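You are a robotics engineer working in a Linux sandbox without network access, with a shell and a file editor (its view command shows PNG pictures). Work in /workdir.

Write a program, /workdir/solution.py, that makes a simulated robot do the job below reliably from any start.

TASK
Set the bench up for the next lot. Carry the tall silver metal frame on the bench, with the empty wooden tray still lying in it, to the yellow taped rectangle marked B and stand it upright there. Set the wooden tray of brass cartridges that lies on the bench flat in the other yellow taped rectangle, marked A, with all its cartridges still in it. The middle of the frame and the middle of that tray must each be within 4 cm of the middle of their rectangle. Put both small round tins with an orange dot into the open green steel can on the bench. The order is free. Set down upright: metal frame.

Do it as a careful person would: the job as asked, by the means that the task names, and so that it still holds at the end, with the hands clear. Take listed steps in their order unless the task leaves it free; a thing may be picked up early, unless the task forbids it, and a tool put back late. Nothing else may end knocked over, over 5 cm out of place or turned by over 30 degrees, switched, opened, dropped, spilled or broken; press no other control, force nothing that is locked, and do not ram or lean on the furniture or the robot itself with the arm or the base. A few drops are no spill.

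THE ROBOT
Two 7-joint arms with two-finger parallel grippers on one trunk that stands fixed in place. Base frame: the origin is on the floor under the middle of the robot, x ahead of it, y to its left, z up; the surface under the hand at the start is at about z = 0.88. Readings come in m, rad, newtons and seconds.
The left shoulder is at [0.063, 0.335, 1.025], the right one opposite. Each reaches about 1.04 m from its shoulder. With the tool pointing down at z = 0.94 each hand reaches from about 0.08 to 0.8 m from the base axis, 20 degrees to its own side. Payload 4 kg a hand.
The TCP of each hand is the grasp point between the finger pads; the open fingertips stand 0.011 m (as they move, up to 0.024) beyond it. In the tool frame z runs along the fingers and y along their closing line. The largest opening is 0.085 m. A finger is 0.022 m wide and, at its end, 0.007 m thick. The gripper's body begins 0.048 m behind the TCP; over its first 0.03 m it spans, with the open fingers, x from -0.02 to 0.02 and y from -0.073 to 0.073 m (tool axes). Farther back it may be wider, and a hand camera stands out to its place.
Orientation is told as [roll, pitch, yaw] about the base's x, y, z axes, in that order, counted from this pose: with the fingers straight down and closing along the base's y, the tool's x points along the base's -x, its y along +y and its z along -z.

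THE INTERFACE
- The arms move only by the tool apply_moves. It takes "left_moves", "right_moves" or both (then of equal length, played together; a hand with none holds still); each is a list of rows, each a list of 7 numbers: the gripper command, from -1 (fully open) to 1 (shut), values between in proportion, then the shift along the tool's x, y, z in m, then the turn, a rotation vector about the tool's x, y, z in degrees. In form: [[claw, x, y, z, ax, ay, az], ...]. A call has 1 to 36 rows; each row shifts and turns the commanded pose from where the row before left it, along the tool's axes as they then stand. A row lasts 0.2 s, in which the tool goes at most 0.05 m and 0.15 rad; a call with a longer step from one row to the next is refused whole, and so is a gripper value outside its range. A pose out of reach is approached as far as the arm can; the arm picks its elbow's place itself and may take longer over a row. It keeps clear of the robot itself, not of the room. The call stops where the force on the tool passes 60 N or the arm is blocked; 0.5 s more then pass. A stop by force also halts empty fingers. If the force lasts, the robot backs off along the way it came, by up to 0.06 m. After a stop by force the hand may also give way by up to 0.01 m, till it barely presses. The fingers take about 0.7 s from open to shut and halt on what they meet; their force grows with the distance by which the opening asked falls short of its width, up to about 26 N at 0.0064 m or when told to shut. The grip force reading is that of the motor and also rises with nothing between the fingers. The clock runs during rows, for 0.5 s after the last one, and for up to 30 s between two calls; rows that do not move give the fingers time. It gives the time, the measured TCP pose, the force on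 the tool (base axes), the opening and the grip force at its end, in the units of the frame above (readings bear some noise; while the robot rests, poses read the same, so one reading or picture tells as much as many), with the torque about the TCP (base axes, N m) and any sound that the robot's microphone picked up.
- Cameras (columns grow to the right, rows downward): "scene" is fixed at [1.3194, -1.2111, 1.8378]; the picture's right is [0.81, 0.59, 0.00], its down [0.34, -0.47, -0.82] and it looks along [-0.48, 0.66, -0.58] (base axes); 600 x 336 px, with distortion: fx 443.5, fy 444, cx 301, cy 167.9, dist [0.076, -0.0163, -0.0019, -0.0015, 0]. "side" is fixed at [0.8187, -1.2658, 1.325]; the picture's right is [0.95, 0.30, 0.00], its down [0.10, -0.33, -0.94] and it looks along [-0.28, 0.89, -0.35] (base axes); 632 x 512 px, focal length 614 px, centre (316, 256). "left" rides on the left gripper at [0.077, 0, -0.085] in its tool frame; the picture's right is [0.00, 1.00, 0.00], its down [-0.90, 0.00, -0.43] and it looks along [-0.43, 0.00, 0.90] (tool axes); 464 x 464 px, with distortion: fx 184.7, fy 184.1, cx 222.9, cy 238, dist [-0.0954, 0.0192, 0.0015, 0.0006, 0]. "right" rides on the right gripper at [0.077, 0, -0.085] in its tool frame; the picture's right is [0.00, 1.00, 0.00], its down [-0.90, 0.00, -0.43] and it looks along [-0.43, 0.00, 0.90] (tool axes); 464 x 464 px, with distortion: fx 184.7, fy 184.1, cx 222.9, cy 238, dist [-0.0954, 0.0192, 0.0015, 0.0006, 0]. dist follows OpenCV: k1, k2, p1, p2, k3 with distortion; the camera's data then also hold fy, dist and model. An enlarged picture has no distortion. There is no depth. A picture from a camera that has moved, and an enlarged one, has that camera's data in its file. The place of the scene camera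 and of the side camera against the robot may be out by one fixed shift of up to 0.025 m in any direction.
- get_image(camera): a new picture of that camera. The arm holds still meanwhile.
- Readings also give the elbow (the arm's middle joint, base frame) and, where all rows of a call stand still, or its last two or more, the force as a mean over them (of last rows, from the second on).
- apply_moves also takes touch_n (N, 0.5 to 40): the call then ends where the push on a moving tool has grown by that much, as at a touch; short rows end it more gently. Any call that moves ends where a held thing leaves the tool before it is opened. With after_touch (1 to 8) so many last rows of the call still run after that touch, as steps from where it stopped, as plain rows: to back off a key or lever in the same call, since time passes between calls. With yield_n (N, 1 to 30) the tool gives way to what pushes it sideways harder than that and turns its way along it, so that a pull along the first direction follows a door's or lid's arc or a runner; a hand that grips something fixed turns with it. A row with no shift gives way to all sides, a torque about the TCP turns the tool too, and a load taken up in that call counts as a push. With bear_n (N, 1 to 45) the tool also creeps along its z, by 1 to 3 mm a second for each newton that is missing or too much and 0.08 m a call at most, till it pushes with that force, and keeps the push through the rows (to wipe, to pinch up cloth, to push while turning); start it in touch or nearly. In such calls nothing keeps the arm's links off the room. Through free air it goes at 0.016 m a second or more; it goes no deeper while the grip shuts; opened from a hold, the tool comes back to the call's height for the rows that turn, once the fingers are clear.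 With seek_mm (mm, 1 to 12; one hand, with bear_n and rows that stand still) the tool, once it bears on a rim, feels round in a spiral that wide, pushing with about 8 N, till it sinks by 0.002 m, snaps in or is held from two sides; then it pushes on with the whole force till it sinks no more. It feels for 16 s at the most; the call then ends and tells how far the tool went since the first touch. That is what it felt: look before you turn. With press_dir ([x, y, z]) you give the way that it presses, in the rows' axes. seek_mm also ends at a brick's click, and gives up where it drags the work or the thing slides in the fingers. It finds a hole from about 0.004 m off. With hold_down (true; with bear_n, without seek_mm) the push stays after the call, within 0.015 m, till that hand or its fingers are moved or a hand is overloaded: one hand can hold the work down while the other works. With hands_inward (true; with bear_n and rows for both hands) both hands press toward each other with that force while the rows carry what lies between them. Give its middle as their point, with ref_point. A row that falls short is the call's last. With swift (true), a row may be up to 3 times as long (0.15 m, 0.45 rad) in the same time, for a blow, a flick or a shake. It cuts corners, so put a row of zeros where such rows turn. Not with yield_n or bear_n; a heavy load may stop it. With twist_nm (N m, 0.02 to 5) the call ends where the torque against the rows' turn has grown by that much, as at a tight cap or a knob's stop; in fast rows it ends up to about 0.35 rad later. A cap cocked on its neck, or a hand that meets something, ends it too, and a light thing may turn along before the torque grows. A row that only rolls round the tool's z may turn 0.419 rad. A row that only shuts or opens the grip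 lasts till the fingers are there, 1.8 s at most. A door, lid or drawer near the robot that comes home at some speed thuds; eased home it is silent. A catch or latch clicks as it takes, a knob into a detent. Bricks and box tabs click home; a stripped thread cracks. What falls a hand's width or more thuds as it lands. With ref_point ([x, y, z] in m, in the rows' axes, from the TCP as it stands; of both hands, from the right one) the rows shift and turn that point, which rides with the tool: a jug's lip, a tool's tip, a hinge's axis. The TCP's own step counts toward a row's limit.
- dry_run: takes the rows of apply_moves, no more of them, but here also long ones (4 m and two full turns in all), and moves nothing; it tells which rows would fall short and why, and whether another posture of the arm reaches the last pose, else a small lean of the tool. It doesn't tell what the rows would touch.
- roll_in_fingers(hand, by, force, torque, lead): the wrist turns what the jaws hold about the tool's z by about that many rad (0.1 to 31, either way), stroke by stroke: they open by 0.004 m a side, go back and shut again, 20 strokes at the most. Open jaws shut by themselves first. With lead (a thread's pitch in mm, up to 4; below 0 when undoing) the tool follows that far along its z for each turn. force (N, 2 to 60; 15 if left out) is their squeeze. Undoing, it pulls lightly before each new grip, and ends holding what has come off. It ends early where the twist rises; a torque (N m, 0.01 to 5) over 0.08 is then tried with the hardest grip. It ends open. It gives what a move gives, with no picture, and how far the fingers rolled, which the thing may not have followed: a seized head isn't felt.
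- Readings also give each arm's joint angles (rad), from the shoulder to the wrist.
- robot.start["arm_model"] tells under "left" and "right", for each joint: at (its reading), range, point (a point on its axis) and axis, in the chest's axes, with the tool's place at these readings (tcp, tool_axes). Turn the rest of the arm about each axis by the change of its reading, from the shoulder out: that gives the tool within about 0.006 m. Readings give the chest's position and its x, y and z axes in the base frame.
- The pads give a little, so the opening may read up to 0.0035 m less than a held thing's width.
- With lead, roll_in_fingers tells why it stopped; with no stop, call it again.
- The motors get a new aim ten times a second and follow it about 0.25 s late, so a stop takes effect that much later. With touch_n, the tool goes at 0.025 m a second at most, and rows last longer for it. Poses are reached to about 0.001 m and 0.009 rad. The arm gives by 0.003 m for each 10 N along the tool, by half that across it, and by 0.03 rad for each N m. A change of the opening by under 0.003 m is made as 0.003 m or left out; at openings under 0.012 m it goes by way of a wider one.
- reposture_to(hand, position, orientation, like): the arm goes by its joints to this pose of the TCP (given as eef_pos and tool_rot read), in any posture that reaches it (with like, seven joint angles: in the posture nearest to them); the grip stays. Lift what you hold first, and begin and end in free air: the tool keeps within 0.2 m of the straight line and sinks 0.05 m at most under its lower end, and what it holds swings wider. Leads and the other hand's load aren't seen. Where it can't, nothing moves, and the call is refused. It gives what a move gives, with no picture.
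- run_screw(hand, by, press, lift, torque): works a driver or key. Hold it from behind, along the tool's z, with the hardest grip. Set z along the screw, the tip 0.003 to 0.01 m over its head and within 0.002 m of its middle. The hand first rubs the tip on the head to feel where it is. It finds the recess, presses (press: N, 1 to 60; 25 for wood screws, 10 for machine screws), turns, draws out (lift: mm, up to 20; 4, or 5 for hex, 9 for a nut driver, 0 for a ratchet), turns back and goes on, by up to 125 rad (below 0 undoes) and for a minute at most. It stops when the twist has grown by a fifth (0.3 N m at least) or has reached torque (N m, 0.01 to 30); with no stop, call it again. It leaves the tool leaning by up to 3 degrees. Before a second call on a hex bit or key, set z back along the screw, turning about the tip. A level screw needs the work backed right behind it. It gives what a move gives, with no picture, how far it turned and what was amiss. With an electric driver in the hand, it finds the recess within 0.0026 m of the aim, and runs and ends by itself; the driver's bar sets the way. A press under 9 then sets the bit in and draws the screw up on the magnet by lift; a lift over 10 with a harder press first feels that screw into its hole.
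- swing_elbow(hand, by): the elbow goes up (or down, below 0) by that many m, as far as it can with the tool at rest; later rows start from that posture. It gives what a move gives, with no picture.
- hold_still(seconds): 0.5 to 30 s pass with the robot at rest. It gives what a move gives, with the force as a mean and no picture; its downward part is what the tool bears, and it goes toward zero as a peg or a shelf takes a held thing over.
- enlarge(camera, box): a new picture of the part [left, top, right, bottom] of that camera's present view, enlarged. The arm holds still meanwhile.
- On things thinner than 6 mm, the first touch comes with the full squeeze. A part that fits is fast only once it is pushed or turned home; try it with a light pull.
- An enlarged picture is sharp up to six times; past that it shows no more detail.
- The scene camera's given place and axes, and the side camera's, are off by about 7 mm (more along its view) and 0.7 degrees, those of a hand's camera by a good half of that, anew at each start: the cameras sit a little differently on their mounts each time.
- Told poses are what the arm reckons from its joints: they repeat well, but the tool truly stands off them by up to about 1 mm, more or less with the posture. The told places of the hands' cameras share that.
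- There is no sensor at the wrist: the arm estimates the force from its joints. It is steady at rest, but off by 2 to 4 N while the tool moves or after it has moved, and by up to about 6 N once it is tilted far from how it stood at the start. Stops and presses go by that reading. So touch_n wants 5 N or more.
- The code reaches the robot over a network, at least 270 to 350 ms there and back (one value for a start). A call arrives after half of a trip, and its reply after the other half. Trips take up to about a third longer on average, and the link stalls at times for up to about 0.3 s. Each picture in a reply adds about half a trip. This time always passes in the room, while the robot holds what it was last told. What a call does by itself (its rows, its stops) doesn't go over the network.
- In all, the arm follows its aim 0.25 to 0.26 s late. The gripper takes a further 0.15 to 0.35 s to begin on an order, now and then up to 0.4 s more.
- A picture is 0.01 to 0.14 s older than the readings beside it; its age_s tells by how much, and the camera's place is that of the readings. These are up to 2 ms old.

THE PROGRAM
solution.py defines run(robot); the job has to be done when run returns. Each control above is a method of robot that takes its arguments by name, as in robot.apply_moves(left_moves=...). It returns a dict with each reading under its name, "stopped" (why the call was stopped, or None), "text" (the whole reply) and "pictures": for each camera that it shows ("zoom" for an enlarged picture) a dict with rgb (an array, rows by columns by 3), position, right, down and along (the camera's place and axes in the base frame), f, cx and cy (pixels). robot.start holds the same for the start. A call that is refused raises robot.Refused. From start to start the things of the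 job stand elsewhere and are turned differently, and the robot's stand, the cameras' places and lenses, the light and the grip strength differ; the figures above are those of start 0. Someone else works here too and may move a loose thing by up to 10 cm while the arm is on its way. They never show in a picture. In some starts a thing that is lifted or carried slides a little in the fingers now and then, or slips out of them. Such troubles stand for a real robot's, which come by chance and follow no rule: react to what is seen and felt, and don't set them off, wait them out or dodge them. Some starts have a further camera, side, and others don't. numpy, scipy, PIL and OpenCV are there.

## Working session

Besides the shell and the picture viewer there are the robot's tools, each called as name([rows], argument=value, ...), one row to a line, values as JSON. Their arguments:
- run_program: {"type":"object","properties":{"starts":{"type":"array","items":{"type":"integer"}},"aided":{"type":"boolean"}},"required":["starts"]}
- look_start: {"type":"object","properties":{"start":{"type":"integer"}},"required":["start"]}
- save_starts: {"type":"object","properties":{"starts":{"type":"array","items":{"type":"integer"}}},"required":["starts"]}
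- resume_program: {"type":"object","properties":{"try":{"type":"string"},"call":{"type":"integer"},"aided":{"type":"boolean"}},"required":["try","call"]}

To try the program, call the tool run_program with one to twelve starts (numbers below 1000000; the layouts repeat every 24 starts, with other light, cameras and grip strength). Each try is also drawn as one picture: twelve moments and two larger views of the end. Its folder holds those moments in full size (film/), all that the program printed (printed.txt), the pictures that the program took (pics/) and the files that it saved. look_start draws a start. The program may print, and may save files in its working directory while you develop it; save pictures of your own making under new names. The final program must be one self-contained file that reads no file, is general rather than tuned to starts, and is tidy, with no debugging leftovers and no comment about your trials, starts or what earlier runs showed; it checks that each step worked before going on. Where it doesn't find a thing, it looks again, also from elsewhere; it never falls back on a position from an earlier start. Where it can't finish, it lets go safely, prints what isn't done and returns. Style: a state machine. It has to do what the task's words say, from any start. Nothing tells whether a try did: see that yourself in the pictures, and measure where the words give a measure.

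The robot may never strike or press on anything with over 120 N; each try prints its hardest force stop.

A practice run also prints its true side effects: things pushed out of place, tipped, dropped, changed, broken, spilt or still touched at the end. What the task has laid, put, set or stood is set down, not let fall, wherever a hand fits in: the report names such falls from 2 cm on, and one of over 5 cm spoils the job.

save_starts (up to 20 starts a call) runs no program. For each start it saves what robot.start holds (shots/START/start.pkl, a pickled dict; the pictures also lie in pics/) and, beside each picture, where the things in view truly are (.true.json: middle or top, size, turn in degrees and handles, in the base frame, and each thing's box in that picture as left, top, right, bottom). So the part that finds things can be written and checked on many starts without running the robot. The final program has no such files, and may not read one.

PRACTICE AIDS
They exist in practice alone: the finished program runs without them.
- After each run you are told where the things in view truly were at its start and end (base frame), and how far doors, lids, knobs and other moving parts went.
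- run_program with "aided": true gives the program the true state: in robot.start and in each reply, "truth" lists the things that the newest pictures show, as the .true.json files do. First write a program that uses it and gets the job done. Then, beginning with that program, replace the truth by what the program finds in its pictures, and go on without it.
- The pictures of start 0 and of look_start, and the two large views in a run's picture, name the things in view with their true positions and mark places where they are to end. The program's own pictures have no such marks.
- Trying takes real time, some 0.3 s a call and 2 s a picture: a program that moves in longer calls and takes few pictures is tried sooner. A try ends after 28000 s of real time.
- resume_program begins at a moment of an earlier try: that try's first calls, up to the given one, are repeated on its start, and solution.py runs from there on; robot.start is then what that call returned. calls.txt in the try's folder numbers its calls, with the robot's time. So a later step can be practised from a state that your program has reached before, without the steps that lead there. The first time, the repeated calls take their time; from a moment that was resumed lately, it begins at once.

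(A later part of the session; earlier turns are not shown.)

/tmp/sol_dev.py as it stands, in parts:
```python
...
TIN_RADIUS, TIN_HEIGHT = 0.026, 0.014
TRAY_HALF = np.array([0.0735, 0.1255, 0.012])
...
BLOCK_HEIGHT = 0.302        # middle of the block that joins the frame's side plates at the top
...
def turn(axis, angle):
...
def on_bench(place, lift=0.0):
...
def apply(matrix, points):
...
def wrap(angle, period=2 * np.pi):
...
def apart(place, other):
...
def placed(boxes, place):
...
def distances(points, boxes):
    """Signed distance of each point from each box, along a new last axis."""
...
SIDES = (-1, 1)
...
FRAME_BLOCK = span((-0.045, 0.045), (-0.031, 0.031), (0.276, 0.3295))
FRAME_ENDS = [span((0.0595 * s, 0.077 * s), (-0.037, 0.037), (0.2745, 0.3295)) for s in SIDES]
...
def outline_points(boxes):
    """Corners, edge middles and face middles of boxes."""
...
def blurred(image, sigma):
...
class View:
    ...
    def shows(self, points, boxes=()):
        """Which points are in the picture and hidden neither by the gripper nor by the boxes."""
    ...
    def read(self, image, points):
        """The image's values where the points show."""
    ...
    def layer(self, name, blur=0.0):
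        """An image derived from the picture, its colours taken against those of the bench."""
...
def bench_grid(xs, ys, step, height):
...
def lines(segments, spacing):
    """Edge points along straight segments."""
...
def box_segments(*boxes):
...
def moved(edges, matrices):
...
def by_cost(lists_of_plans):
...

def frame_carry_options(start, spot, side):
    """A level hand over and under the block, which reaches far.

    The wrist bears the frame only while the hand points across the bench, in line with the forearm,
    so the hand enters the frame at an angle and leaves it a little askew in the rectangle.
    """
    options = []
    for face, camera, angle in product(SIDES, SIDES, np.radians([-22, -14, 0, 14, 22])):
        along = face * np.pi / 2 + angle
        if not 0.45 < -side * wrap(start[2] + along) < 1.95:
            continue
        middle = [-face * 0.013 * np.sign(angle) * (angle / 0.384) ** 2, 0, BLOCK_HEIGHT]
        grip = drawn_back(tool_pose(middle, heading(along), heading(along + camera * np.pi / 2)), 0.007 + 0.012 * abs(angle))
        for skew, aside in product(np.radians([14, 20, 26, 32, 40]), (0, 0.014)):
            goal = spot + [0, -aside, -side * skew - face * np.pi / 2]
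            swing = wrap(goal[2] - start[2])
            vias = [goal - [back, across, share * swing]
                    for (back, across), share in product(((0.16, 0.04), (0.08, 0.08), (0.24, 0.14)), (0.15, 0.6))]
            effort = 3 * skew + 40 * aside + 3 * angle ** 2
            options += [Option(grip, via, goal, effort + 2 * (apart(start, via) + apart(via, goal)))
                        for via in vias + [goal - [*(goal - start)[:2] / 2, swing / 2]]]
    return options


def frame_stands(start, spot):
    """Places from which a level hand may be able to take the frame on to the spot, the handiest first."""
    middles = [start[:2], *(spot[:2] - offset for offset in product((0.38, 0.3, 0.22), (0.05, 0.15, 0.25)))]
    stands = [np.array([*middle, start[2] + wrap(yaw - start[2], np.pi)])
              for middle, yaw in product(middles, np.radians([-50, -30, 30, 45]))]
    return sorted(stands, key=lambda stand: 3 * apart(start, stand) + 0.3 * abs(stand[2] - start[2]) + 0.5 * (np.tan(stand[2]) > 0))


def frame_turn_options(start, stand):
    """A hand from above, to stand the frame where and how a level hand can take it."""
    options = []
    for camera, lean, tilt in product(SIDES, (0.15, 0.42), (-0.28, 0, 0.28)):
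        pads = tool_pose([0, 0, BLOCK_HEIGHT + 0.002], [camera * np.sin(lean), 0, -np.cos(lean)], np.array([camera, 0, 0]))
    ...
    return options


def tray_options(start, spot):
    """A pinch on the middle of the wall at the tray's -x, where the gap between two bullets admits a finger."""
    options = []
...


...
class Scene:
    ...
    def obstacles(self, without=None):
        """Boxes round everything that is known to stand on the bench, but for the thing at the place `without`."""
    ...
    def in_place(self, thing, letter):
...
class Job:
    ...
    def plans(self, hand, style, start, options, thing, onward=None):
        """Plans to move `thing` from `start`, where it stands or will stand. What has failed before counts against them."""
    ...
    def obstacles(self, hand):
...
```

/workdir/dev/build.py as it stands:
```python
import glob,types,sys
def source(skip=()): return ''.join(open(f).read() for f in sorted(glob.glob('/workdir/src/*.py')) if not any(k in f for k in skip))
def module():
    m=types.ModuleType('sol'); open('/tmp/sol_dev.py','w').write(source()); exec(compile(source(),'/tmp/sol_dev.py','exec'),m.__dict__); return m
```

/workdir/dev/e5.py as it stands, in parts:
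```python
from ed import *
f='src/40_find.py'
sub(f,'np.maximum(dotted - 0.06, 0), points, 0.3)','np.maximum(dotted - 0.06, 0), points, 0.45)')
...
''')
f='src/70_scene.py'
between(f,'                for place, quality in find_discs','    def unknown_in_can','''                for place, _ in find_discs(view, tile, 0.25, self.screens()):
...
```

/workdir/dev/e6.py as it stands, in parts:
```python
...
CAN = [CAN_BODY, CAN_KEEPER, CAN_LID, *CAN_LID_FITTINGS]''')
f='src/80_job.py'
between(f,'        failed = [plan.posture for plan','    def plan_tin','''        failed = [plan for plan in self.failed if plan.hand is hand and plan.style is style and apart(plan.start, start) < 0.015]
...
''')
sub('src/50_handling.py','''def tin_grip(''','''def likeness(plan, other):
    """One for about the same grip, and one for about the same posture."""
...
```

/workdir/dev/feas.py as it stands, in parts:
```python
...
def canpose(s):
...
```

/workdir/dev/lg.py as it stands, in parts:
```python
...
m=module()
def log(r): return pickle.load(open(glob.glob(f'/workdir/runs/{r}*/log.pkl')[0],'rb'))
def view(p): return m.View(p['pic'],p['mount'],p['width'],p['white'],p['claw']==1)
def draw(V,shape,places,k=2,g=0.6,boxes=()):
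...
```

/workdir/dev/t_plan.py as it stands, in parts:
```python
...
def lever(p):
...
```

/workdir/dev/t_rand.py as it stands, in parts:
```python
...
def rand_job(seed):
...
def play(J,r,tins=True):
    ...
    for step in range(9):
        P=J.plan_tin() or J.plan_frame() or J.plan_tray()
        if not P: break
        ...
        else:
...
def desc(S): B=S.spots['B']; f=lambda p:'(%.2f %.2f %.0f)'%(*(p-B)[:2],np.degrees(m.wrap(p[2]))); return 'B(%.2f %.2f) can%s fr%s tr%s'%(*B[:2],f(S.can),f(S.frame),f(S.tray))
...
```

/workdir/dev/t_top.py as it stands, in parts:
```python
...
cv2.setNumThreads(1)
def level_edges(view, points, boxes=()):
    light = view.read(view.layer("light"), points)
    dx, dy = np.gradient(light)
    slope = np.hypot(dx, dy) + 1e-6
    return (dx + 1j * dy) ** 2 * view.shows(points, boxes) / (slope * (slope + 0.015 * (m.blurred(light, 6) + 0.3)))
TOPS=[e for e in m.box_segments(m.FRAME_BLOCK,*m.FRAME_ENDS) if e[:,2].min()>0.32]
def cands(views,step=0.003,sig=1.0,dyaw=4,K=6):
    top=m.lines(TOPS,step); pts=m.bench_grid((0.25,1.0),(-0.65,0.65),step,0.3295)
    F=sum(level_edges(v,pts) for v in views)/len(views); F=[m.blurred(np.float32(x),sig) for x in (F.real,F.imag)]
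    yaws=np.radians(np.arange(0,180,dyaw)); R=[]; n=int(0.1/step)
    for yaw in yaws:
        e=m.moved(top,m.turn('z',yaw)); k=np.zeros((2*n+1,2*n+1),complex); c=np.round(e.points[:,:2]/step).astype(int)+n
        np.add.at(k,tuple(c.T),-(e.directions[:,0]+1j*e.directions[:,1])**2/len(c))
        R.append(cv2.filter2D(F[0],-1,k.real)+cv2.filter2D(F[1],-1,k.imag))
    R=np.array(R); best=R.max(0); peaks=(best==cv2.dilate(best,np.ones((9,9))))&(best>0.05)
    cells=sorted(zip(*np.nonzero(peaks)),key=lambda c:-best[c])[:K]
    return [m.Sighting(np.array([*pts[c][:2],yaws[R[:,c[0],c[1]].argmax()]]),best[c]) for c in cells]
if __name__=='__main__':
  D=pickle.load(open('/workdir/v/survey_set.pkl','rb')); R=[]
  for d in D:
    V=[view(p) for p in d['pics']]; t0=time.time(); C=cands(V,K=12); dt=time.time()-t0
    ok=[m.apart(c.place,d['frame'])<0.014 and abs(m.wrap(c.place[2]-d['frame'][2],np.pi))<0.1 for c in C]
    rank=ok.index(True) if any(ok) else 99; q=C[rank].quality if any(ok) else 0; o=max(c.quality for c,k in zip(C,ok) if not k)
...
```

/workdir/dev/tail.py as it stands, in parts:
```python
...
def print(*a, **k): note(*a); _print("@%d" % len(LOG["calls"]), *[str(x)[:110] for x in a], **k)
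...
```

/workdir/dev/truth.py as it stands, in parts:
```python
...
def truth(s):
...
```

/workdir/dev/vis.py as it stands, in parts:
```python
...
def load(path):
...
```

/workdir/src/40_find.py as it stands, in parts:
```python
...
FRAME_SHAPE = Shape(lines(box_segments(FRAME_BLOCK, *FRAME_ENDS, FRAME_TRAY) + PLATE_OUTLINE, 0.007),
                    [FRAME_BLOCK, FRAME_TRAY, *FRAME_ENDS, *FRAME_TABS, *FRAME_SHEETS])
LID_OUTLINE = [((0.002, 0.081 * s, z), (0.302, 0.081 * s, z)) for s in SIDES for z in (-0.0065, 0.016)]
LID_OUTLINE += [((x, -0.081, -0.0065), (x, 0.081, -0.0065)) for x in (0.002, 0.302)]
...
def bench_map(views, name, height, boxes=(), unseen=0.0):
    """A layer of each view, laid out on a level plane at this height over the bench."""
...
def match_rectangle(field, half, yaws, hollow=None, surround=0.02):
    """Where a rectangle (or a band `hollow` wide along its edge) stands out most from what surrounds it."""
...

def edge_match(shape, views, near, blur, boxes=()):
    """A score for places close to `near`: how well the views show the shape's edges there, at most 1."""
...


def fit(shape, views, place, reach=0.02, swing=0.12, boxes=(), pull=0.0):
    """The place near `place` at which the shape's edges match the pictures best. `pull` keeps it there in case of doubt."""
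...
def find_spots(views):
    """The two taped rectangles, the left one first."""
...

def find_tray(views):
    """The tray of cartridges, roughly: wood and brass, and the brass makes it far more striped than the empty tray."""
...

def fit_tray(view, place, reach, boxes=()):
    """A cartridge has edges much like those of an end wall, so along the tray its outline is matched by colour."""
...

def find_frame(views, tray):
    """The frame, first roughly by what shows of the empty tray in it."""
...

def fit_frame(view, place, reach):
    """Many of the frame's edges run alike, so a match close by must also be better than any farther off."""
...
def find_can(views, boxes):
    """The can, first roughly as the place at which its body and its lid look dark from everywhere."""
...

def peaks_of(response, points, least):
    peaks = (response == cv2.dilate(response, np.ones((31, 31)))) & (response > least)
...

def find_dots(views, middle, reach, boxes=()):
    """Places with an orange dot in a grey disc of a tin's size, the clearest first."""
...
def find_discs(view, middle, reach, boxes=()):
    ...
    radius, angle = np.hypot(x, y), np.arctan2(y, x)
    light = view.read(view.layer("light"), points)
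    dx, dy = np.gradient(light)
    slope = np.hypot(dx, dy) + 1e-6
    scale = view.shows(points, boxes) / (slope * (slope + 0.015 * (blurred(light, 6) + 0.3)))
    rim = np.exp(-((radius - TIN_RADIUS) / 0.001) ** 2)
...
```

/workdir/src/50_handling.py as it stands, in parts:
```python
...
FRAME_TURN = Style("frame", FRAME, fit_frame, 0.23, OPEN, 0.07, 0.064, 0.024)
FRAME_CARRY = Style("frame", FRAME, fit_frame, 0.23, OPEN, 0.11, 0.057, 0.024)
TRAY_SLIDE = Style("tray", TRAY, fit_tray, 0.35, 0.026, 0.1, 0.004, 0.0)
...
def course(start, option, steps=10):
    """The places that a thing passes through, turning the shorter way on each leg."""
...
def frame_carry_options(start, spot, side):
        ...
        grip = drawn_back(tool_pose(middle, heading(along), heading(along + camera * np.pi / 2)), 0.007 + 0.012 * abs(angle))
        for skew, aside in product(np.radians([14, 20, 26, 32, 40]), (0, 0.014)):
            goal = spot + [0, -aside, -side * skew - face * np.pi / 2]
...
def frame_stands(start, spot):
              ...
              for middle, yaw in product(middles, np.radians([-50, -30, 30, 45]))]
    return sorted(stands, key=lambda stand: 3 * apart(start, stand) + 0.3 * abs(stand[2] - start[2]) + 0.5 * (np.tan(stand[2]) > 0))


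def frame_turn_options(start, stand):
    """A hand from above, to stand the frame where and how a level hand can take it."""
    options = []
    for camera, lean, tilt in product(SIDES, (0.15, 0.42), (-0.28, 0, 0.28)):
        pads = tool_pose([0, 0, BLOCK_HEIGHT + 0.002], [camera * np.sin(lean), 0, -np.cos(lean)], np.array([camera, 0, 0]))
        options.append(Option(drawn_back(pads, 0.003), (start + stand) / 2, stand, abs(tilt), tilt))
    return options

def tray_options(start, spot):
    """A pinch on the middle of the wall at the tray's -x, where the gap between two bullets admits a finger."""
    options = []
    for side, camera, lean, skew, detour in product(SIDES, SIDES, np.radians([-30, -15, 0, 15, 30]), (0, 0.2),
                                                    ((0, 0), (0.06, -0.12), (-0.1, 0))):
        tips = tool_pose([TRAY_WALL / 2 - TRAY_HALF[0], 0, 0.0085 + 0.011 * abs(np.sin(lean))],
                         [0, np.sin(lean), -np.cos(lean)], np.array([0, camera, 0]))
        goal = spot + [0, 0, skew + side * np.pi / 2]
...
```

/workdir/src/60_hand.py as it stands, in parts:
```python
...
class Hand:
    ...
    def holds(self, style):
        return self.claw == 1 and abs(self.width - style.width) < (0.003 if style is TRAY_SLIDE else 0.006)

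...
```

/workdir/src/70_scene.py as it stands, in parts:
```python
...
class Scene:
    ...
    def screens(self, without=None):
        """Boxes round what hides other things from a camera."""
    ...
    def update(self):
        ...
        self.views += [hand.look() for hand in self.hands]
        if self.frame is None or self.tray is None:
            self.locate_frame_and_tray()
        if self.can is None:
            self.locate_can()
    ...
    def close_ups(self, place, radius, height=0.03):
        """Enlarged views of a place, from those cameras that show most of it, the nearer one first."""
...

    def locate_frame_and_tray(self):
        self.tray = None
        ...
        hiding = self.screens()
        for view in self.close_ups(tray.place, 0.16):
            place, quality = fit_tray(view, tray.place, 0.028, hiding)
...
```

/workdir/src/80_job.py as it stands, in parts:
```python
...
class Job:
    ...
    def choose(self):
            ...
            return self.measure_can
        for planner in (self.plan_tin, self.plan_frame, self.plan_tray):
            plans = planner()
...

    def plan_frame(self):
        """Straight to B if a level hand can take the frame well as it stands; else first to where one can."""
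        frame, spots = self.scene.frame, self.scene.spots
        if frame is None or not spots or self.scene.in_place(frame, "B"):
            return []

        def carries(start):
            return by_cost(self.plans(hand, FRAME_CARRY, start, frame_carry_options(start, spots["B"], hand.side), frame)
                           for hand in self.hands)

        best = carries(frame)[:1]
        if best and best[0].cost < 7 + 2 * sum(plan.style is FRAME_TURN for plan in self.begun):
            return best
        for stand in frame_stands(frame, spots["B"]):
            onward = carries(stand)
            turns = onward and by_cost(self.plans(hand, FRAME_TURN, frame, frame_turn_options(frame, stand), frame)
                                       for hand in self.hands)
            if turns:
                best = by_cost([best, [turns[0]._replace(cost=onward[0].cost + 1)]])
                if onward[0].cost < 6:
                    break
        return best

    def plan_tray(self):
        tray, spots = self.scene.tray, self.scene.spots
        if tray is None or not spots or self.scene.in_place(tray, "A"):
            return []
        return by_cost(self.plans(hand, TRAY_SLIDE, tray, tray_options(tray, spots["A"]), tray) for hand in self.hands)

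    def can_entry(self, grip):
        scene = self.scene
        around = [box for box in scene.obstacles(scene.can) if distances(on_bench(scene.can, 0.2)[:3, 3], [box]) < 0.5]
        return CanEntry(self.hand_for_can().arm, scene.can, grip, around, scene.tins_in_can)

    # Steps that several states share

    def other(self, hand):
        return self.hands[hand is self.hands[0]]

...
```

```bash
cd /workdir; python3 - <<'EOF'
def sub(f,a,b):
    s=open(f).read(); assert s.count(a)==1,(f,a,s.count(a)); open(f,'w').write(s.replace(a,b))
def between(f,a,b,new):
    s=open(f).read(); i=s.index(a); j=s.index(b,i); open(f,'w').write(s[:i]+new+s[j:])
f='src/40_find.py'
sub(f,'''LID_OUTLINE = [((0.002, 0.081 * s, z)''','''FRAME_TOP = lines([edge for edge in box_segments(FRAME_BLOCK, *FRAME_ENDS) if edge[:, 2].min() > BLOCK_HEIGHT], 0.003)
LID_OUTLINE = [((0.002, 0.081 * s, z)''')
sub(f,'''def edge_match(shape''','''def level_edges(view, points, boxes=()):
    """The edges that a view shows on a level grid: their strength times the cosine and sine of twice their normal's angle."""
    light = view.read(view.layer("light"), points)
    dx, dy = np.gradient(light)
    slope = np.hypot(dx, dy) + 1e-6
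    return np.array([dx * dx - dy * dy, 2 * dx * dy]) * view.shows(points, boxes) / (
        slope * (slope + 0.015 * (blurred(light, 6) + 0.3)))


def match_outline(field, weights, normals):
    """How well a field of level edges shows an outline, given as a grid of weights and normals' angles, round each cell."""
    return sum(cv2.filter2D(part, -1, weights * wave(2 * normals)) for part, wave in zip(field, (np.cos, np.sin))) / weights.sum()


def peaks_of(response, points, least, yaws=0.0):
    """The places at which a response on a level grid is highest, the best first."""
    peaks = (response == cv2.dilate(response, np.ones((31, 31)))) & (response > least)
    places = np.dstack([points[..., :2], np.broadcast_to(yaws, response.shape)])
    return sorted(map(Sighting, places[peaks], response[peaks].tolist()), key=lambda sighting: -sighting.quality)


def edge_match(shape''')
between(f,'def peaks_of(response, points, least):','def find_dots','')
between(f,'''    light = view.read(view.layer("light"), points)
    dx, dy = np.gradient(light)
    slope = np.hypot(dx, dy) + 1e-6
    scale''','    tint = ','''    roundness = match_outline(level_edges(view, points, boxes), np.exp(-((radius - TIN_RADIUS) / 0.001) ** 2), angle)
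''')
between(f,'def find_frame(views, tray):','def fit_frame','''def find_frame(views):
    """The frame, first roughly by the outline of its top."""
    step, size, yaws = 0.003, 33, np.radians(np.arange(0, 180, 4))
    points = bench_grid((0.25, 1.05), (-0.7, 0.7), step, FRAME_TOP.points[0, 2])
    field = [blurred(part, 1) for part in sum(level_edges(view, points) for view in views) / len(views)]
    responses = []
    for yaw in yaws:
        outline, (weights, normals) = moved(FRAME_TOP, turn("z", yaw)), np.zeros((2, 2 * size + 1, 2 * size + 1))
        cells = tuple(np.round(outline.points[:, :2].T / step).astype(int) + size)
        weights[cells], normals[cells] = 1, np.arctan2(outline.directions[:, 0], -outline.directions[:, 1])
        responses.append(match_outline(field, weights, normals))
    tops = peaks_of(np.max(responses, 0), points, 0, yaws[np.argmax(responses, 0)])
    return max((fit(FRAME_SHAPE, views, top.place, 0.012, 0.1) for top in tops[:3]), key=lambda found: found.quality)


''')
between(f,'def find_tray(views):','def fit_tray','''def find_tray(views, boxes):
    """The tray of cartridges, roughly: wood and brass, and the brass makes it striped."""
    wood = [cv2.morphologyEx(image, cv2.MORPH_CLOSE, np.ones((3, 3))) for image in bench_map(views, "wood or brass", 0.02, boxes)]
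    stripes = [np.clip(blurred(np.abs(image - blurred(image, 2)), 2) / 0.12, 0, 1) for image in bench_map(views, "light", 0.02)]
    return match_rectangle(np.multiply(wood, stripes).max(0), TRAY_HALF, np.radians(np.arange(0, 180, 6)))


''')
f='src/70_scene.py'
sub(f,'''        if self.frame is None or self.tray is None:
            self.locate_frame_and_tray()
''','''        if self.frame is None:
            self.locate_frame()
        if self.tray is None:
            self.locate_tray()
''')
between(f,'    def locate_frame_and_tray','        for view in self.close_ups(tray.place','''    def locate_frame(self):
        place, quality = find_frame(self.views)
        if quality > 0.26:
            self.frame = place

    def locate_tray(self):
        hiding = self.screens()
        tray = find_tray(self.views, hiding)
''')
EOF
cd dev; export OMP_NUM_THREADS=1 OPENBLAS_NUM_THREADS=1; cat > t_fs.py <<'EOF'
from lg import *; import time
from truth import truth; from feas import canpose
cv2.setNumThreads(1)
D=pickle.load(open('/workdir/v/survey_set.pkl','rb')); R=[]
e=lambda p,t,per=np.pi:(m.apart(p,t),abs(m.wrap(p[2]-t[2],per))) if p is not None else (9,9)
for d in D:
    s=int(d['run'].split('start')[1].split('_')[0])%24; c=np.array(canpose(s))*[1,1,np.pi/180]; B=np.array([*truth(s)['B'][:2],0])
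    V=[view(p) for p in d['pics']]; t0=time.time(); fr=m.find_frame(V); hide=m.placed(m.FRAME_HULL,fr.place)
    tray=m.find_tray(V,hide); dt=time.time()-t0
    if d['tray'] is not None: hide=hide+m.placed(m.TRAY,d['tray'])
    can=m.find_can(V,hide); sp=m.find_spots(V) if not any(d['moved']) else [B,B-[0,.27,0]]
    row=(*e(fr.place,d['frame']),fr.quality,*(e(tray.place,d['tray']) if d['tray'] is not None else (0,0)),*e(can.place,c,2*np.pi),can.quality,max(m.apart(sp[0],B),m.apart(sp[1],B-[0,.27,0])) if sp else 9,dt); R.append(row)
    if row[0]>0.015 or row[2]<0.33 or row[3]>0.022 or row[4]>0.12 or row[5]>0.016 or row[7]<0.38 or row[8]>0.011: print(d['run'],d['n'],d['moved'],np.round(row,3),flush=True)
R=np.array(R); print(np.percentile(R,[0,5,50,95,100],axis=0))
EOF
nohup python3 t_fs.py > ../v/fs.txt 2>&1 & sleep 560; cat /workdir/v/fs.txt; grep -c . /workdir/v/r3.txt; grep FAIL /workdir/v/r3.txt
```

```text
017_start7 174 (True, False) [0.001 0.003 0.466 0.018 0.035 0.049 0.344 0.212 0.    0.966]
020_start24 161 (True, True) [0.004 0.02  0.448 0.028 0.017 0.012 0.002 0.7   0.    0.869]
021_start33 12 (False, False) [0.005 0.01  0.381 0.056 0.017 0.003 0.025 0.588 0.005 1.071]
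021_start33 133 (True, False) [0.003 0.007 0.442 0.012 0.122 0.004 0.025 0.597 0.    1.103]
021_start33 191 (True, True) [0.004 0.012 0.432 0.024 0.    0.005 0.026 0.637 0.    1.093]
021_start36 144 (True, True) [0.005 0.01  0.388 0.022 0.    0.005 0.001 0.637 0.    0.942]
021_start40 13 (False, False) [0.005 0.02  0.418 0.011 0.035 0.014 0.075 0.515 0.015 0.958]
026_start40 13 (False, False) [0.006 0.01  0.385 0.006 0.035 0.009 0.01  0.579 0.011 1.035]
71
1062 FAIL FRAME TRAY B(0.85 0.07) can(0.00 0.24 0) fr(-0.24 -0.20 -70) tr(-0.36 -0.63 -40) tin 2.4 | tin 2.6 63s
1075 FAIL FRAME TRAY B(0.85 0.12) can(-0.04 0.20 -4) fr(-0.25 -0.07 86) tr(-0.12 -0.41 -158) tin 1.8 | tin 1.9 49s
```

```bash
cd /workdir/dev; export OMP_NUM_THREADS=1 OPENBLAS_NUM_THREADS=1; sleep 100; cat ../v/fs.txt | tail -n +9; cat > t_p2.py <<'EOF'
from t_rand import *
for s in map(int,sys.argv[1].split(',')):
    J,r=rand_job(s); S=J.scene; S.tins=[]; print(s,desc(S),S.frame)
    for g in m.frame_stands(S.frame,S.spots['B'])[:int(sys.argv[2])]:
        t=m.by_cost(J.plans(h,m.FRAME_TURN,S.frame,m.frame_turn_options(S.frame,g),S.frame) for h in J.hands)
        print(np.round(g,2),'turn',len(t),t and (t[0].hand.name,round(float(t[0].cost),1),round(float(lever(t[0])),3)))
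EOF
python3 t_p2.py 1062,1075 6
```

```text
027_start33 13 (False, False) [0.004 0.    0.395 0.063 0.017 0.003 0.027 0.596 0.005 0.956]
028_start33 13 (False, False) [0.004 0.003 0.39  0.066 1.553 0.003 0.026 0.595 0.005 1.014]
1062 B(0.85 0.07) can(0.00 0.24 0) fr(-0.24 -0.20 -70) tr(-0.36 -0.63 -40) [ 0.6054 -0.1295 -1.2135]
[ 0.61 -0.13 -0.87] turn 0 []
[ 0.61 -0.13 -0.52] turn 0 []
[ 0.63 -0.08 -0.87] turn 0 []
[ 0.63 -0.18 -0.87] turn 0 []
[ 0.55 -0.08 -0.87] turn 0 []
[ 0.55 -0.18 -0.87] turn 0 []
1075 B(0.85 0.12) can(-0.04 0.20 -4) fr(-0.25 -0.07 86) tr(-0.12 -0.41 -158) [0.5967 0.0469 1.4959]
[0.6  0.05 2.27] turn 0 []
[0.6  0.05 2.62] turn 0 []
[0.63 0.07 2.27] turn 0 []
[0.55 0.07 2.27] turn 0 []
[0.63 0.07 2.62] turn 0 []
[ 0.63 -0.03  2.27] turn 0 []
```

```bash
cd /workdir/dev; export OMP_NUM_THREADS=1 OPENBLAS_NUM_THREADS=1; cat > t_t33.py <<'EOF'
from lg import *
L=log('028_start33'); P=[p for p in L['pics'] if p['state']=='survey' and not p['zoom']][:2]
V=[view(p) for p in P]; fr=m.find_frame(V); hide=m.placed(m.FRAME_HULL,fr.place)
w=m.bench_map(V,"wood or brass",0.02,hide); w0=m.bench_map(V,"wood or brass",0.02)
a=np.hstack([draw(v,m.TRAY_SHAPE,[m.find_tray(V,hide).place],k=1,g=0.8) for v in V])
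b=[np.hstack([cv2.resize(np.uint8(x[::-1,::-1]*255),(464,246)) for x in ww]) for ww in (w,w0)]
cv2.imwrite('/workdir/v/t33.png',cv2.resize(np.vstack([a,*[cv2.cvtColor(x,cv2.COLOR_GRAY2BGR) for x in b]]),None,fx=1.2,fy=1.2))
EOF
python3 t_t33.py; tail -n +11 ../v/fs.txt
```

```text
029_start103 142 (True, False) [0.    0.    0.478 0.011 0.035 0.129 0.099 0.144 0.    1.114]
029_start103 196 (True, False) [0.    0.003 0.391 0.011 0.035 0.043 0.366 0.135 0.    1.098]
029_start103 228 (True, True) [0.    0.002 0.394 0.014 0.009 0.051 0.318 0.126 0.    1.083]
```

View /workdir/v/t33.png

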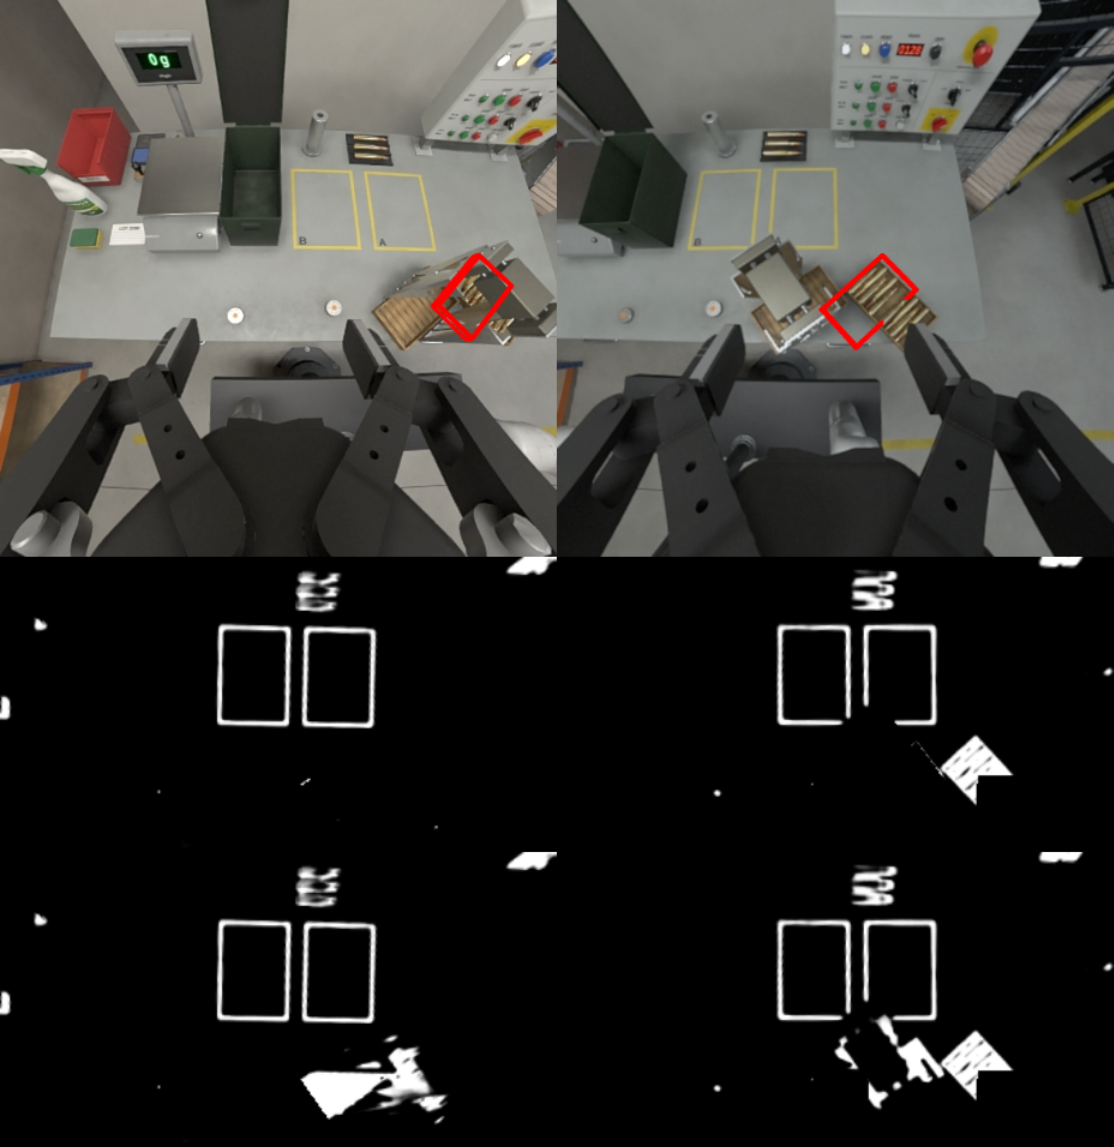

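```bash
cd /workdir/dev; export OMP_NUM_THREADS=1 OPENBLAS_NUM_THREADS=1; tail -n +14 ../v/fs.txt; grep -h "survey x" ../runs/029_start103/events.txt | cut -c1-100; grep -l "None" ../runs/0[23]*/events.txt | tr '\n' ' '; grep -c . /workdir/v/r3.txt; grep FAIL /workdir/v/r3.txt
cat > t_p3.py <<'EOF'
from t_rand import *
import re
src=open('/tmp/sol_dev.py').read(); i=src.index('def frame_carry_options'); j=src.index('def frame_stands')
exec(src[i:j].replace('0.45 <','-0.3 <'),m.__dict__)
J,r=rand_job(1075); S=J.scene; S.tins=[]; S.can=S.spots['B']+[0,.24,0]
for x,y in [(0.56,0.05),(0.6,0.05),(0.64,0.08),(0.6,-0.05),(0.6,-0.13),(0.64,-0.15)]:
    row=[]
    for yaw in (60,70,80,90,100,110,120):
        S.frame=np.array([x,y,np.radians(yaw)])
        c=m.by_cost(J.plans(h,m.FRAME_CARRY,S.frame,m.frame_carry_options(S.frame,S.spots['B'],h.side),S.frame) for h in J.hands)
        g=S.frame-[0.04,0,0.3]; t=m.by_cost(J.plans(h,m.FRAME_TURN,S.frame,m.frame_turn_options(S.frame,g),S.frame) for h in J.hands)
        row.append('%d:%s%s'%(yaw,'%s%.1f/%.3f'%(c[0].hand.name[0],c[0].cost,lever(c[0])) if c else '-','T' if t else ''))
    print(x,y,*row,flush=True)
EOF
python3 t_p3.py
```

```text
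029_start105 12 (False, False) [0.001 0.001 0.432 0.067 0.017 0.004 0.007 0.657 0.    1.114]
@18 survey x1 frame tray can tin tin in 0
@62 survey x1 frame tray can tin in 1
@104 survey x1 frame tray can in 2
@153 survey x2 frame tray can in 2
@207 survey x2 frame tray can in 2
@238 survey x2 frame tray can in 2
../runs/028_start33/events.txt ../runs/029_start100/events.txt ../runs/032_start124/events.txt 82
1062 FAIL FRAME TRAY B(0.85 0.07) can(0.00 0.24 0) fr(-0.24 -0.20 -70) tr(-0.36 -0.63 -40) tin 2.4 | tin 2.6 63s
1075 FAIL FRAME TRAY B(0.85 0.12) can(-0.04 0.20 -4) fr(-0.25 -0.07 86) tr(-0.12 -0.41 -158) tin 1.8 | tin 1.9 49s
0.56 0.05 60:-T 70:-T 80:-T 90:-T 100:-T 110:-T 120:-T
0.6 0.05 60:-T 70:-T 80:- 90:- 100:-T 110:-T 120:-T
0.64 0.08 60:l4.3/0.137 70:- 80:- 90:- 100:- 110:-T 120:-T
0.6 -0.05 60:-T 70:-T 80:-T 90:- 100:- 110:-T 120:-T
0.6 -0.13 60:-T 70:-T 80:-T 90:-T 100:- 110:- 120:r7.2/0.142
0.64 -0.15 60:-T 70:-T 80:- 90:- 100:- 110:- 120:r6.8/0.121
```

```bash
cd /workdir/dev; export OMP_NUM_THREADS=1 OPENBLAS_NUM_THREADS=1; cat > t_p3.py <<'EOF'
from t_rand import *
src=open('/tmp/sol_dev.py').read(); i=src.index('def frame_turn_options'); j=src.index('def tray_options')
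J,r=rand_job(1075); S=J.scene; S.tins=[]; S.can=S.spots['B']+[0,.24,0]
fs={}
for lean in (0.42,0.65,0.85,1.0):
    d=dict(m.__dict__); exec(src[i:j].replace('(0.15, 0.42)','(%f,)'%lean),d); fs[lean]=d['frame_turn_options']
for x,y in [(0.6,0.05),(0.64,0.08),(0.6,-0.05),(0.6,-0.13),(0.64,-0.15),(0.68,0),(0.66,-0.25)]:
    row=[]
    for yaw in (60,70,80,90,100,110,120):
        S.frame=np.array([x,y,np.radians(yaw)]); g=S.frame-[0.06,0,0]; o=''
        for lean,f in fs.items():
            t=m.by_cost(J.plans(h,m.FRAME_TURN,S.frame,f(S.frame,g),S.frame) for h in J.hands); o+=t[0].hand.name[0] if t else '-'
        row.append('%d:%s'%(yaw,o))
    print(x,y,*row,flush=True)
EOF
python3 t_p3.py; tail -n +15 ../v/fs.txt
```

```text
0.6 0.05 60:rr-- 70:rr-- 80:-r-- 90:-r-- 100:ll-- 110:ll-- 120:ll--
0.64 0.08 60:-r-- 70:-r-- 80:-r-- 90:-l-- 100:-l-- 110:ll-- 120:ll--
0.6 -0.05 60:rr-- 70:rr-- 80:rr-- 90:-l-- 100:-l-- 110:ll-- 120:ll--
0.6 -0.13 60:rr-- 70:rr-- 80:rr-- 90:rr-- 100:-l-- 110:-l-- 120:-l--
0.64 -0.15 60:rr-- 70:rr-- 80:-r-- 90:-r-- 100:---- 110:---- 120:-l--
0.68 0 60:-r-- 70:-r-- 80:---- 90:---- 100:---- 110:-l-- 120:-l--
0.66 -0.25 60:rr-- 70:rr-- 80:-r-- 90:---- 100:---- 110:---- 120:-r--
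```

```bash
cd /workdir; python3 - <<'EOF'
def sub(f,a,b):
    s=open(f).read(); assert s.count(a)==1,(f,a,s.count(a)); open(f,'w').write(s.replace(a,b))
f='src/50_handling.py'
sub(f,'product(SIDES, (0.15, 0.42), (-0.28, 0, 0.28))','product(SIDES, (0.15, 0.42, 0.65), (-0.28, 0, 0.28))')
sub(f,'stand, abs(tilt), tilt))','stand, abs(tilt) + 2 * (lean > 0.5), tilt))')
sub(f,'"""A hand from above, to stand the frame where and how a level hand can take it."""','"""A hand from above, to stand the frame where and how a level hand can take it. Leaning, it reaches farther."""')
sub(f,'''    return sorted(stands, key=lambda stand: 3 * apart(start, stand) + 0.3 * abs(stand[2] - start[2]) + 0.5 * (np.tan(stand[2]) > 0))
''','''    return sorted(stands, key=lambda stand: 10 * apart(start, stand) + abs(stand[2] - start[2]) + 1.7 * (np.tan(stand[2]) > 0))
''')
EOF
cd dev; export OMP_NUM_THREADS=1 OPENBLAS_NUM_THREADS=1; tail -n +15 ../v/fs.txt; python3 t_rand.py 1062,1075 notins; cat > t_p4.py <<'EOF'
from t_rand import *
J,r=rand_job(1022); S=J.scene; S.tins=[]; print(desc(S))
for fr in (None,S.spots['B']+[0,0,np.radians(76)],S.spots['B']+[0,-0.014,np.radians(76)],S.spots['B']+[0,0,np.radians(110)]):
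    S.frame=fr
    for h in J.hands:
        P=J.plans(h,m.TRAY_SLIDE,S.tray,m.tray_options(S.tray,S.spots['A']),S.tray); print(fr,h.name,len(P),P and (P[0].cost,P[0].option.goal))
out=m.outline_points(m.TRAY); obs=S.obstacles(S.tray)
for o in m.tray_options(S.tray,S.spots['A'])[:6]+m.tray_options(S.tray,S.spots['A'])[-6:]:
    d=m.distances(m.apply(m.on_bench(m.course(S.tray,o)),out),obs); print(np.round(o.goal,2),np.round(o.via,2),np.round(d.min(),3),d.min((0,1)).argmin())
EOF
python3 t_p4.py; grep -c . /workdir/v/r3.txt; grep FAIL /workdir/v/r3.txt
```

```text
030_start112 239 (True, True) [0.    0.001 0.397 0.006 0.01  0.044 0.265 0.273 0.    0.999]
1062 ok B(0.85 0.07) can(0.00 0.24 0) fr(-0.24 -0.20 -70) tr(-0.36 -0.63 -40) turn l 5.2 (-0.24 -0.20 -50) | carry r 4.2 sk26 | tray r 3.8 7s
1075 FAIL FRAME TRAY B(0.85 0.12) can(-0.04 0.20 -4) fr(-0.25 -0.07 86) tr(-0.12 -0.41 -158)  64s
B(0.85 0.02) can(0.05 0.22 0) fr(-0.24 -0.18 -130) tr(-0.12 -0.57 135)
None left 0 []
None right 0 []
[0.85   0.02   1.3265] left 0 []
[0.85   0.02   1.3265] right 0 []
[0.85   0.006  1.3265] left 0 []
[0.85   0.006  1.3265] right 0 []
[0.85   0.02   1.9199] left 0 []
[0.85   0.02   1.9199] right 0 []
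[ 0.85 -0.25 -1.57] [ 0.79 -0.4   3.53] 0.063 9
[ 0.85 -0.25 -1.57] [ 0.85 -0.52  3.53] 0.052 9
[ 0.85 -0.25 -1.57] [ 0.69 -0.4   3.53] 0.065 9
[ 0.85 -0.25 -1.37] [ 0.79 -0.4   3.63] 0.067 9
[ 0.85 -0.25 -1.37] [ 0.85 -0.52  3.63] 0.061 9
[ 0.85 -0.25 -1.37] [ 0.69 -0.4   3.63] 0.067 9
[ 0.85 -0.25  1.57] [ 0.79 -0.4   1.96] 0.065 9
[ 0.85 -0.25  1.57] [ 0.85 -0.52  1.96] 0.065 9
[ 0.85 -0.25  1.57] [ 0.69 -0.4   1.96] 0.065 9
[ 0.85 -0.25  1.77] [ 0.79 -0.4   2.06] 0.067 9
[ 0.85 -0.25  1.77] [ 0.85 -0.52  2.06] 0.067 9
[ 0.85 -0.25  1.77] [ 0.69 -0.4   2.06] 0.067 9
96
1062 FAIL FRAME TRAY B(0.85 0.07) can(0.00 0.24 0) fr(-0.24 -0.20 -70) tr(-0.36 -0.63 -40) tin 2.4 | tin 2.6 63s
1075 FAIL FRAME TRAY B(0.85 0.12) can(-0.04 0.20 -4) fr(-0.25 -0.07 86) tr(-0.12 -0.41 -158) tin 1.8 | tin 1.9 49s
1115 FAIL FRAME B(0.75 0.02) can(-0.00 0.19 3) fr(-0.22 -0.05 -148) tr(-0.15 -0.40 -5) tin 1.9 | tin 2.9 | tray r 3.2 96s
```

```bash
cd /workdir/dev; export OMP_NUM_THREADS=1 OPENBLAS_NUM_THREADS=1; cat > t_p2.py <<'EOF'
from t_rand import *
for s in map(int,sys.argv[1].split(',')):
    J,r=rand_job(s); S=J.scene; S.tins=[]; print(s,desc(S),S.frame); T=C=''
    for g in m.frame_stands(S.frame,S.spots['B']):
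        t=m.by_cost(J.plans(h,m.FRAME_TURN,S.frame,m.frame_turn_options(S.frame,g),S.frame) for h in J.hands)
        c=m.by_cost(J.plans(h,m.FRAME_CARRY,g,m.frame_carry_options(g,S.spots['B'],h.side),S.frame) for h in J.hands)
        if t or c: print('(%.2f %.2f %.0f)'%(*(g-S.spots['B'])[:2],np.degrees(m.wrap(g[2],np.pi)))+('T'+t[0].hand.name[0] if t else '')+('C'+c[0].hand.name[0] if c else ''),end=' ')
    print()
EOF
python3 t_p2.py 1075,1115; tail -n +16 ../v/fs.txt
```

```text
1075 B(0.85 0.12) can(-0.04 0.20 -4) fr(-0.25 -0.07 86) tr(-0.12 -0.41 -158) [0.5967 0.0469 1.4959]
(-0.25 -0.07 -50)Cr (-0.25 -0.07 -30)Cr (-0.22 -0.05 -50)Cr (-0.22 -0.05 -30)Cr (-0.22 -0.15 -50)Cr (-0.30 -0.05 -30)Cr (-0.30 -0.15 -50)Cr (-0.22 -0.15 -30)Cr (-0.30 -0.15 -30)Cr (-0.38 -0.05 -30)Cr (-0.25 -0.07 45)Cl (-0.22 -0.25 -50)Cr (-0.30 -0.25 -50)Cr (-0.38 -0.15 -30)Cr (-0.25 -0.07 30)Cl (-0.22 -0.05 45)Cl (-0.22 -0.25 -30)Cr (-0.30 -0.05 45)Cl (-0.38 -0.25 -50)Cr (-0.30 -0.25 -30)Cr (-0.22 -0.05 30)Cl (-0.30 -0.05 30)Cl (-0.22 -0.15 45)Cl (-0.38 -0.25 -30)Cr (-0.30 -0.15 45)Cl (-0.22 -0.15 30)Cl (-0.30 -0.15 30)Cl (-0.38 -0.05 45)Cl (-0.38 -0.05 30)Cl (-0.38 -0.15 30)Cl (-0.22 -0.25 45)Cl (-0.22 -0.25 30)Cl (-0.30 -0.25 30)Cl (-0.38 -0.25 45)Tr (-0.38 -0.25 30)Cl 
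1115 B(0.75 0.02) can(-0.00 0.19 3) fr(-0.22 -0.05 -148) tr(-0.15 -0.40 -5) [ 0.5346 -0.0346 -2.5898]
(-0.22 -0.05 -30)Tr (-0.22 -0.05 -30)Tr (-0.22 -0.05 30)Tr (-0.22 -0.05 30)Tr (-0.30 -0.05 -30)Tr (-0.22 -0.05 45)Tr (-0.22 -0.05 45)Tr (-0.30 -0.05 -50)Tr (-0.30 -0.15 -30)Tr (-0.30 -0.05 30)Tr (-0.30 -0.15 -50)Tr (-0.38 -0.05 -30)Tr (-0.30 -0.05 45)Tr (-0.38 -0.15 -30)Tr (-0.30 -0.15 30)Tr (-0.38 -0.05 -50)Tr (-0.30 -0.15 45)Tr (-0.38 -0.15 -50)Tr (-0.38 -0.05 30)Tr (-0.30 -0.25 -50)Cr (-0.38 -0.05 45)Tr (-0.38 -0.15 30)Tr (-0.22 -0.25 30)Cl (-0.38 -0.15 45)Tr (-0.30 -0.25 30)Cl 
032_start120 106 (False, True) [0.002 0.007 0.389 0.025 0.    0.004 0.01  0.693 0.    1.52 ]
[[0.     0.     0.345  0.001  0.     0.0003 0.     0.1265 0.     0.8526]
 [0.     0.0001 0.3806 0.001  0.     0.0009 0.0014 0.5114 0.     0.9123]
 [0.0019 0.0031 0.4408 0.0067 0.0349 0.0044 0.0058 0.6373 0.     1.0524]
 [0.0054 0.0167 0.4986 0.0182 0.0873 0.0128 0.0582 0.7057 0.0071 1.7596]
 [0.011  0.0307 0.5179 0.0665 1.5533 0.1294 0.366  0.7441 0.015  2.0294]]
```

```bash
cd /workdir; python3 - <<'EOF'
def sub(f,a,b):
    s=open(f).read(); assert s.count(a)==1,(f,a,s.count(a)); open(f,'w').write(s.replace(a,b))
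f='src/50_handling.py'
sub(f,'(0, 0.014)):','(0, 0.014, 0.021)):')
f='src/80_job.py'
sub(f,'''        for planner in (self.plan_tin, self.plan_frame, self.plan_tray):''','''        for planner in (self.plan_tin, self.plan_frame, self.plan_tray, self.plan_nearer):''')
sub(f,'''    def can_entry(self, grip):''','''    def plan_nearer(self):
        """What cannot be brought to its place from where it stands is first drawn nearer."""
        scene = self.scene
        for style, thing, letter, options_for, yaw in ((FRAME_TURN, scene.frame, "B", frame_turn_options, 0),
                                                       (TRAY_SLIDE, scene.tray, "A", tray_options, np.pi / 2)):
            if scene.spots and thing is not None and thing[0] > 0.5 and not scene.in_place(thing, letter):
                options = [option for aside in (0, -0.05, 0.05) for option in options_for(thing, thing - [0.1, aside, yaw])]
                plans = by_cost(self.plans(hand, style, thing, options, thing) for hand in self.hands)
                if plans:
                    return plans
        return []

    def can_entry(self, grip):''')
sub('dev/t_rand.py','or J.plan_tray()','or J.plan_tray() or J.plan_nearer()')
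EOF
cd dev; export OMP_NUM_THREADS=1 OPENBLAS_NUM_THREADS=1; python3 t_rand.py 1022,1075,1115,1000 notins;  grep -c . /workdir/v/r3.txt; grep FAIL /workdir/v/r3.txt | tail -n +4
```

```text
1022 FAIL TRAY B(0.85 0.02) can(0.05 0.22 0) fr(-0.24 -0.18 -130) tr(-0.12 -0.57 135) carry l 5.4 sk-14 3s
1075 FAIL TRAY B(0.85 0.12) can(-0.04 0.20 -4) fr(-0.25 -0.07 86) tr(-0.12 -0.41 -158) turn r 4.0 (-0.34 -0.12 86) | turn l 6.7 (-0.34 -0.13 -30) | carry r 5.7 sk17 67s
1115 ok B(0.75 0.02) can(-0.00 0.19 3) fr(-0.22 -0.05 -148) tr(-0.15 -0.40 -5) turn r 8.0 (-0.30 -0.05 -28) | turn l 8.0 (-0.31 -0.05 -29) | carry r 6.9 sk25 | carry r 5.8 sk27 | tray r 3.2 81s
1000 ok B(0.75 0.07) can(0.02 0.20 -180) fr(-0.34 -0.05 19) tr(-0.08 -0.44 -91) turn l 6.9 (-0.22 -0.05 -28) | carry r 6.4 sk30 | tray r 3.4 18s
116
1133 FAIL TRAY B(0.85 0.07) can(0.09 0.22 -5) fr(-0.21 -0.27 144) tr(-0.05 -0.67 131) tin 2.3 | tin 2.6 | carry r 5.6 sk38 8s
1144 FAIL TRAY B(0.80 0.07) can(0.09 0.23 -6) fr(-0.23 -0.19 -148) tr(-0.08 -0.55 -177) tin 2.3 | tin 3.1 | carry l 3.9 sk-22 9s
```

```bash
cd /workdir; python3 - <<'EOF'
def sub(f,a,b):
    s=open(f).read(); assert s.count(a)==1,(f,a,s.count(a)); open(f,'w').write(s.replace(a,b))
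def between(f,a,b,new):
    s=open(f).read(); i=s.index(a); j=s.index(b,i) if b else len(s); open(f,'w').write(s[:i]+new+s[j:])
f='src/80_job.py'
sub(f,', self.plan_tray, self.plan_nearer):',', self.plan_tray):')
between(f,'    def plan_frame(self):','    def can_entry','''    def plan_frame(self):
        """Straight to B if a level hand can take the frame well as it stands; else first to where one can, or just nearer."""
        frame, spots = self.scene.frame, self.scene.spots
        if frame is None or not spots or self.scene.in_place(frame, "B"):
            return []

        def carries(start):
            return by_cost(self.plans(hand, FRAME_CARRY, start, frame_carry_options(start, spots["B"], hand.side), frame)
                           for hand in self.hands)

        def turns(*stands):
            return by_cost(self.plans(hand, FRAME_TURN, frame, frame_turn_options(frame, stand), frame)
                           for hand, stand in product(self.hands, stands))

        best = carries(frame)[:1]
        if best and best[0].cost < 7 + 2 * sum(plan.style is FRAME_TURN for plan in self.begun):
            return best
        for stand in frame_stands(frame, spots["B"]):
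            onward = carries(stand)
            first = onward and turns(stand)
            if first:
                best = by_cost([best, [first[0]._replace(cost=onward[0].cost + 1)]])
                if onward[0].cost < 6:
                    break
        return best or turns(*(frame - [0.1, aside, 0] for aside in (0, -0.05, 0.05) if frame[0] > 0.5))

    def plan_tray(self):
        """The jaws are canted only where they cannot reach the tray otherwise."""
        tray, spots = self.scene.tray, self.scene.spots
        if tray is None or not spots or self.scene.in_place(tray, "A"):
            return []
        for cant in (0, 0.2, 0.35):
            plans = by_cost(self.plans(hand, TRAY_SLIDE, tray, tray_options(tray, spots["A"], cant), tray) for hand in self.hands)
            if plans:
                return plans
        return []

''')
f='src/50_handling.py'
sub(f,'def tray_options(start, spot):','def tray_options(start, spot, cant):')
sub(f,'''where the gap between two bullets admits a finger."""''','''where the gap between two bullets admits a finger.

    The hand leans along the wall, and is canted over the tray.
    """''')
sub(f,'''0.0085 + 0.011 * abs(np.sin(lean))],
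                         [0, np.sin(lean), -np.cos(lean)], np.array([0, camera, 0]))''','''0.0085 + 0.011 * abs(np.sin(lean)) + 0.016 * cant],
                         [-np.tan(cant) * np.cos(lean), np.sin(lean), -np.cos(lean)], np.array([0, camera, 0]))''')
sub('src/60_hand.py','(0.003 if style is TRAY_SLIDE else 0.006)','(0.0035 if style is TRAY_SLIDE else 0.006)')
sub('dev/t_rand.py',' or J.plan_nearer()','')
EOF
cd dev; export OMP_NUM_THREADS=1 OPENBLAS_NUM_THREADS=1; python3 t_rand.py 1022,1133,1144,1075 notins; grep -c . /workdir/v/r3.txt; grep FAIL /workdir/v/r3.txt | tail -n +6; awk '{print $NF}' ../v/r3.txt | sort -n | tail -3; grep -c "turn.*turn" ../v/r3.txt;  grep -c "carry.*carry" ../v/r3.txt
```

```text
1022 ok B(0.85 0.02) can(0.05 0.22 0) fr(-0.24 -0.18 -130) tr(-0.12 -0.57 135) carry l 5.4 sk-14 | tray r 3.1 3s
1133 ok B(0.85 0.07) can(0.09 0.22 -5) fr(-0.21 -0.27 144) tr(-0.05 -0.67 131) carry r 5.6 sk39 | tray r 3.2 3s
1144 ok B(0.80 0.07) can(0.09 0.23 -6) fr(-0.23 -0.19 -148) tr(-0.08 -0.55 -177) carry l 3.9 sk-20 | tray r 3.0 3s
1075 ok B(0.85 0.12) can(-0.04 0.20 -4) fr(-0.25 -0.07 86) tr(-0.12 -0.41 -158) turn r 4.0 (-0.34 -0.12 86) | turn l 6.7 (-0.34 -0.13 -30) | carry r 5.7 sk17 | tray r 3.6 66s
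120
63s
68s
96s
1
0
```

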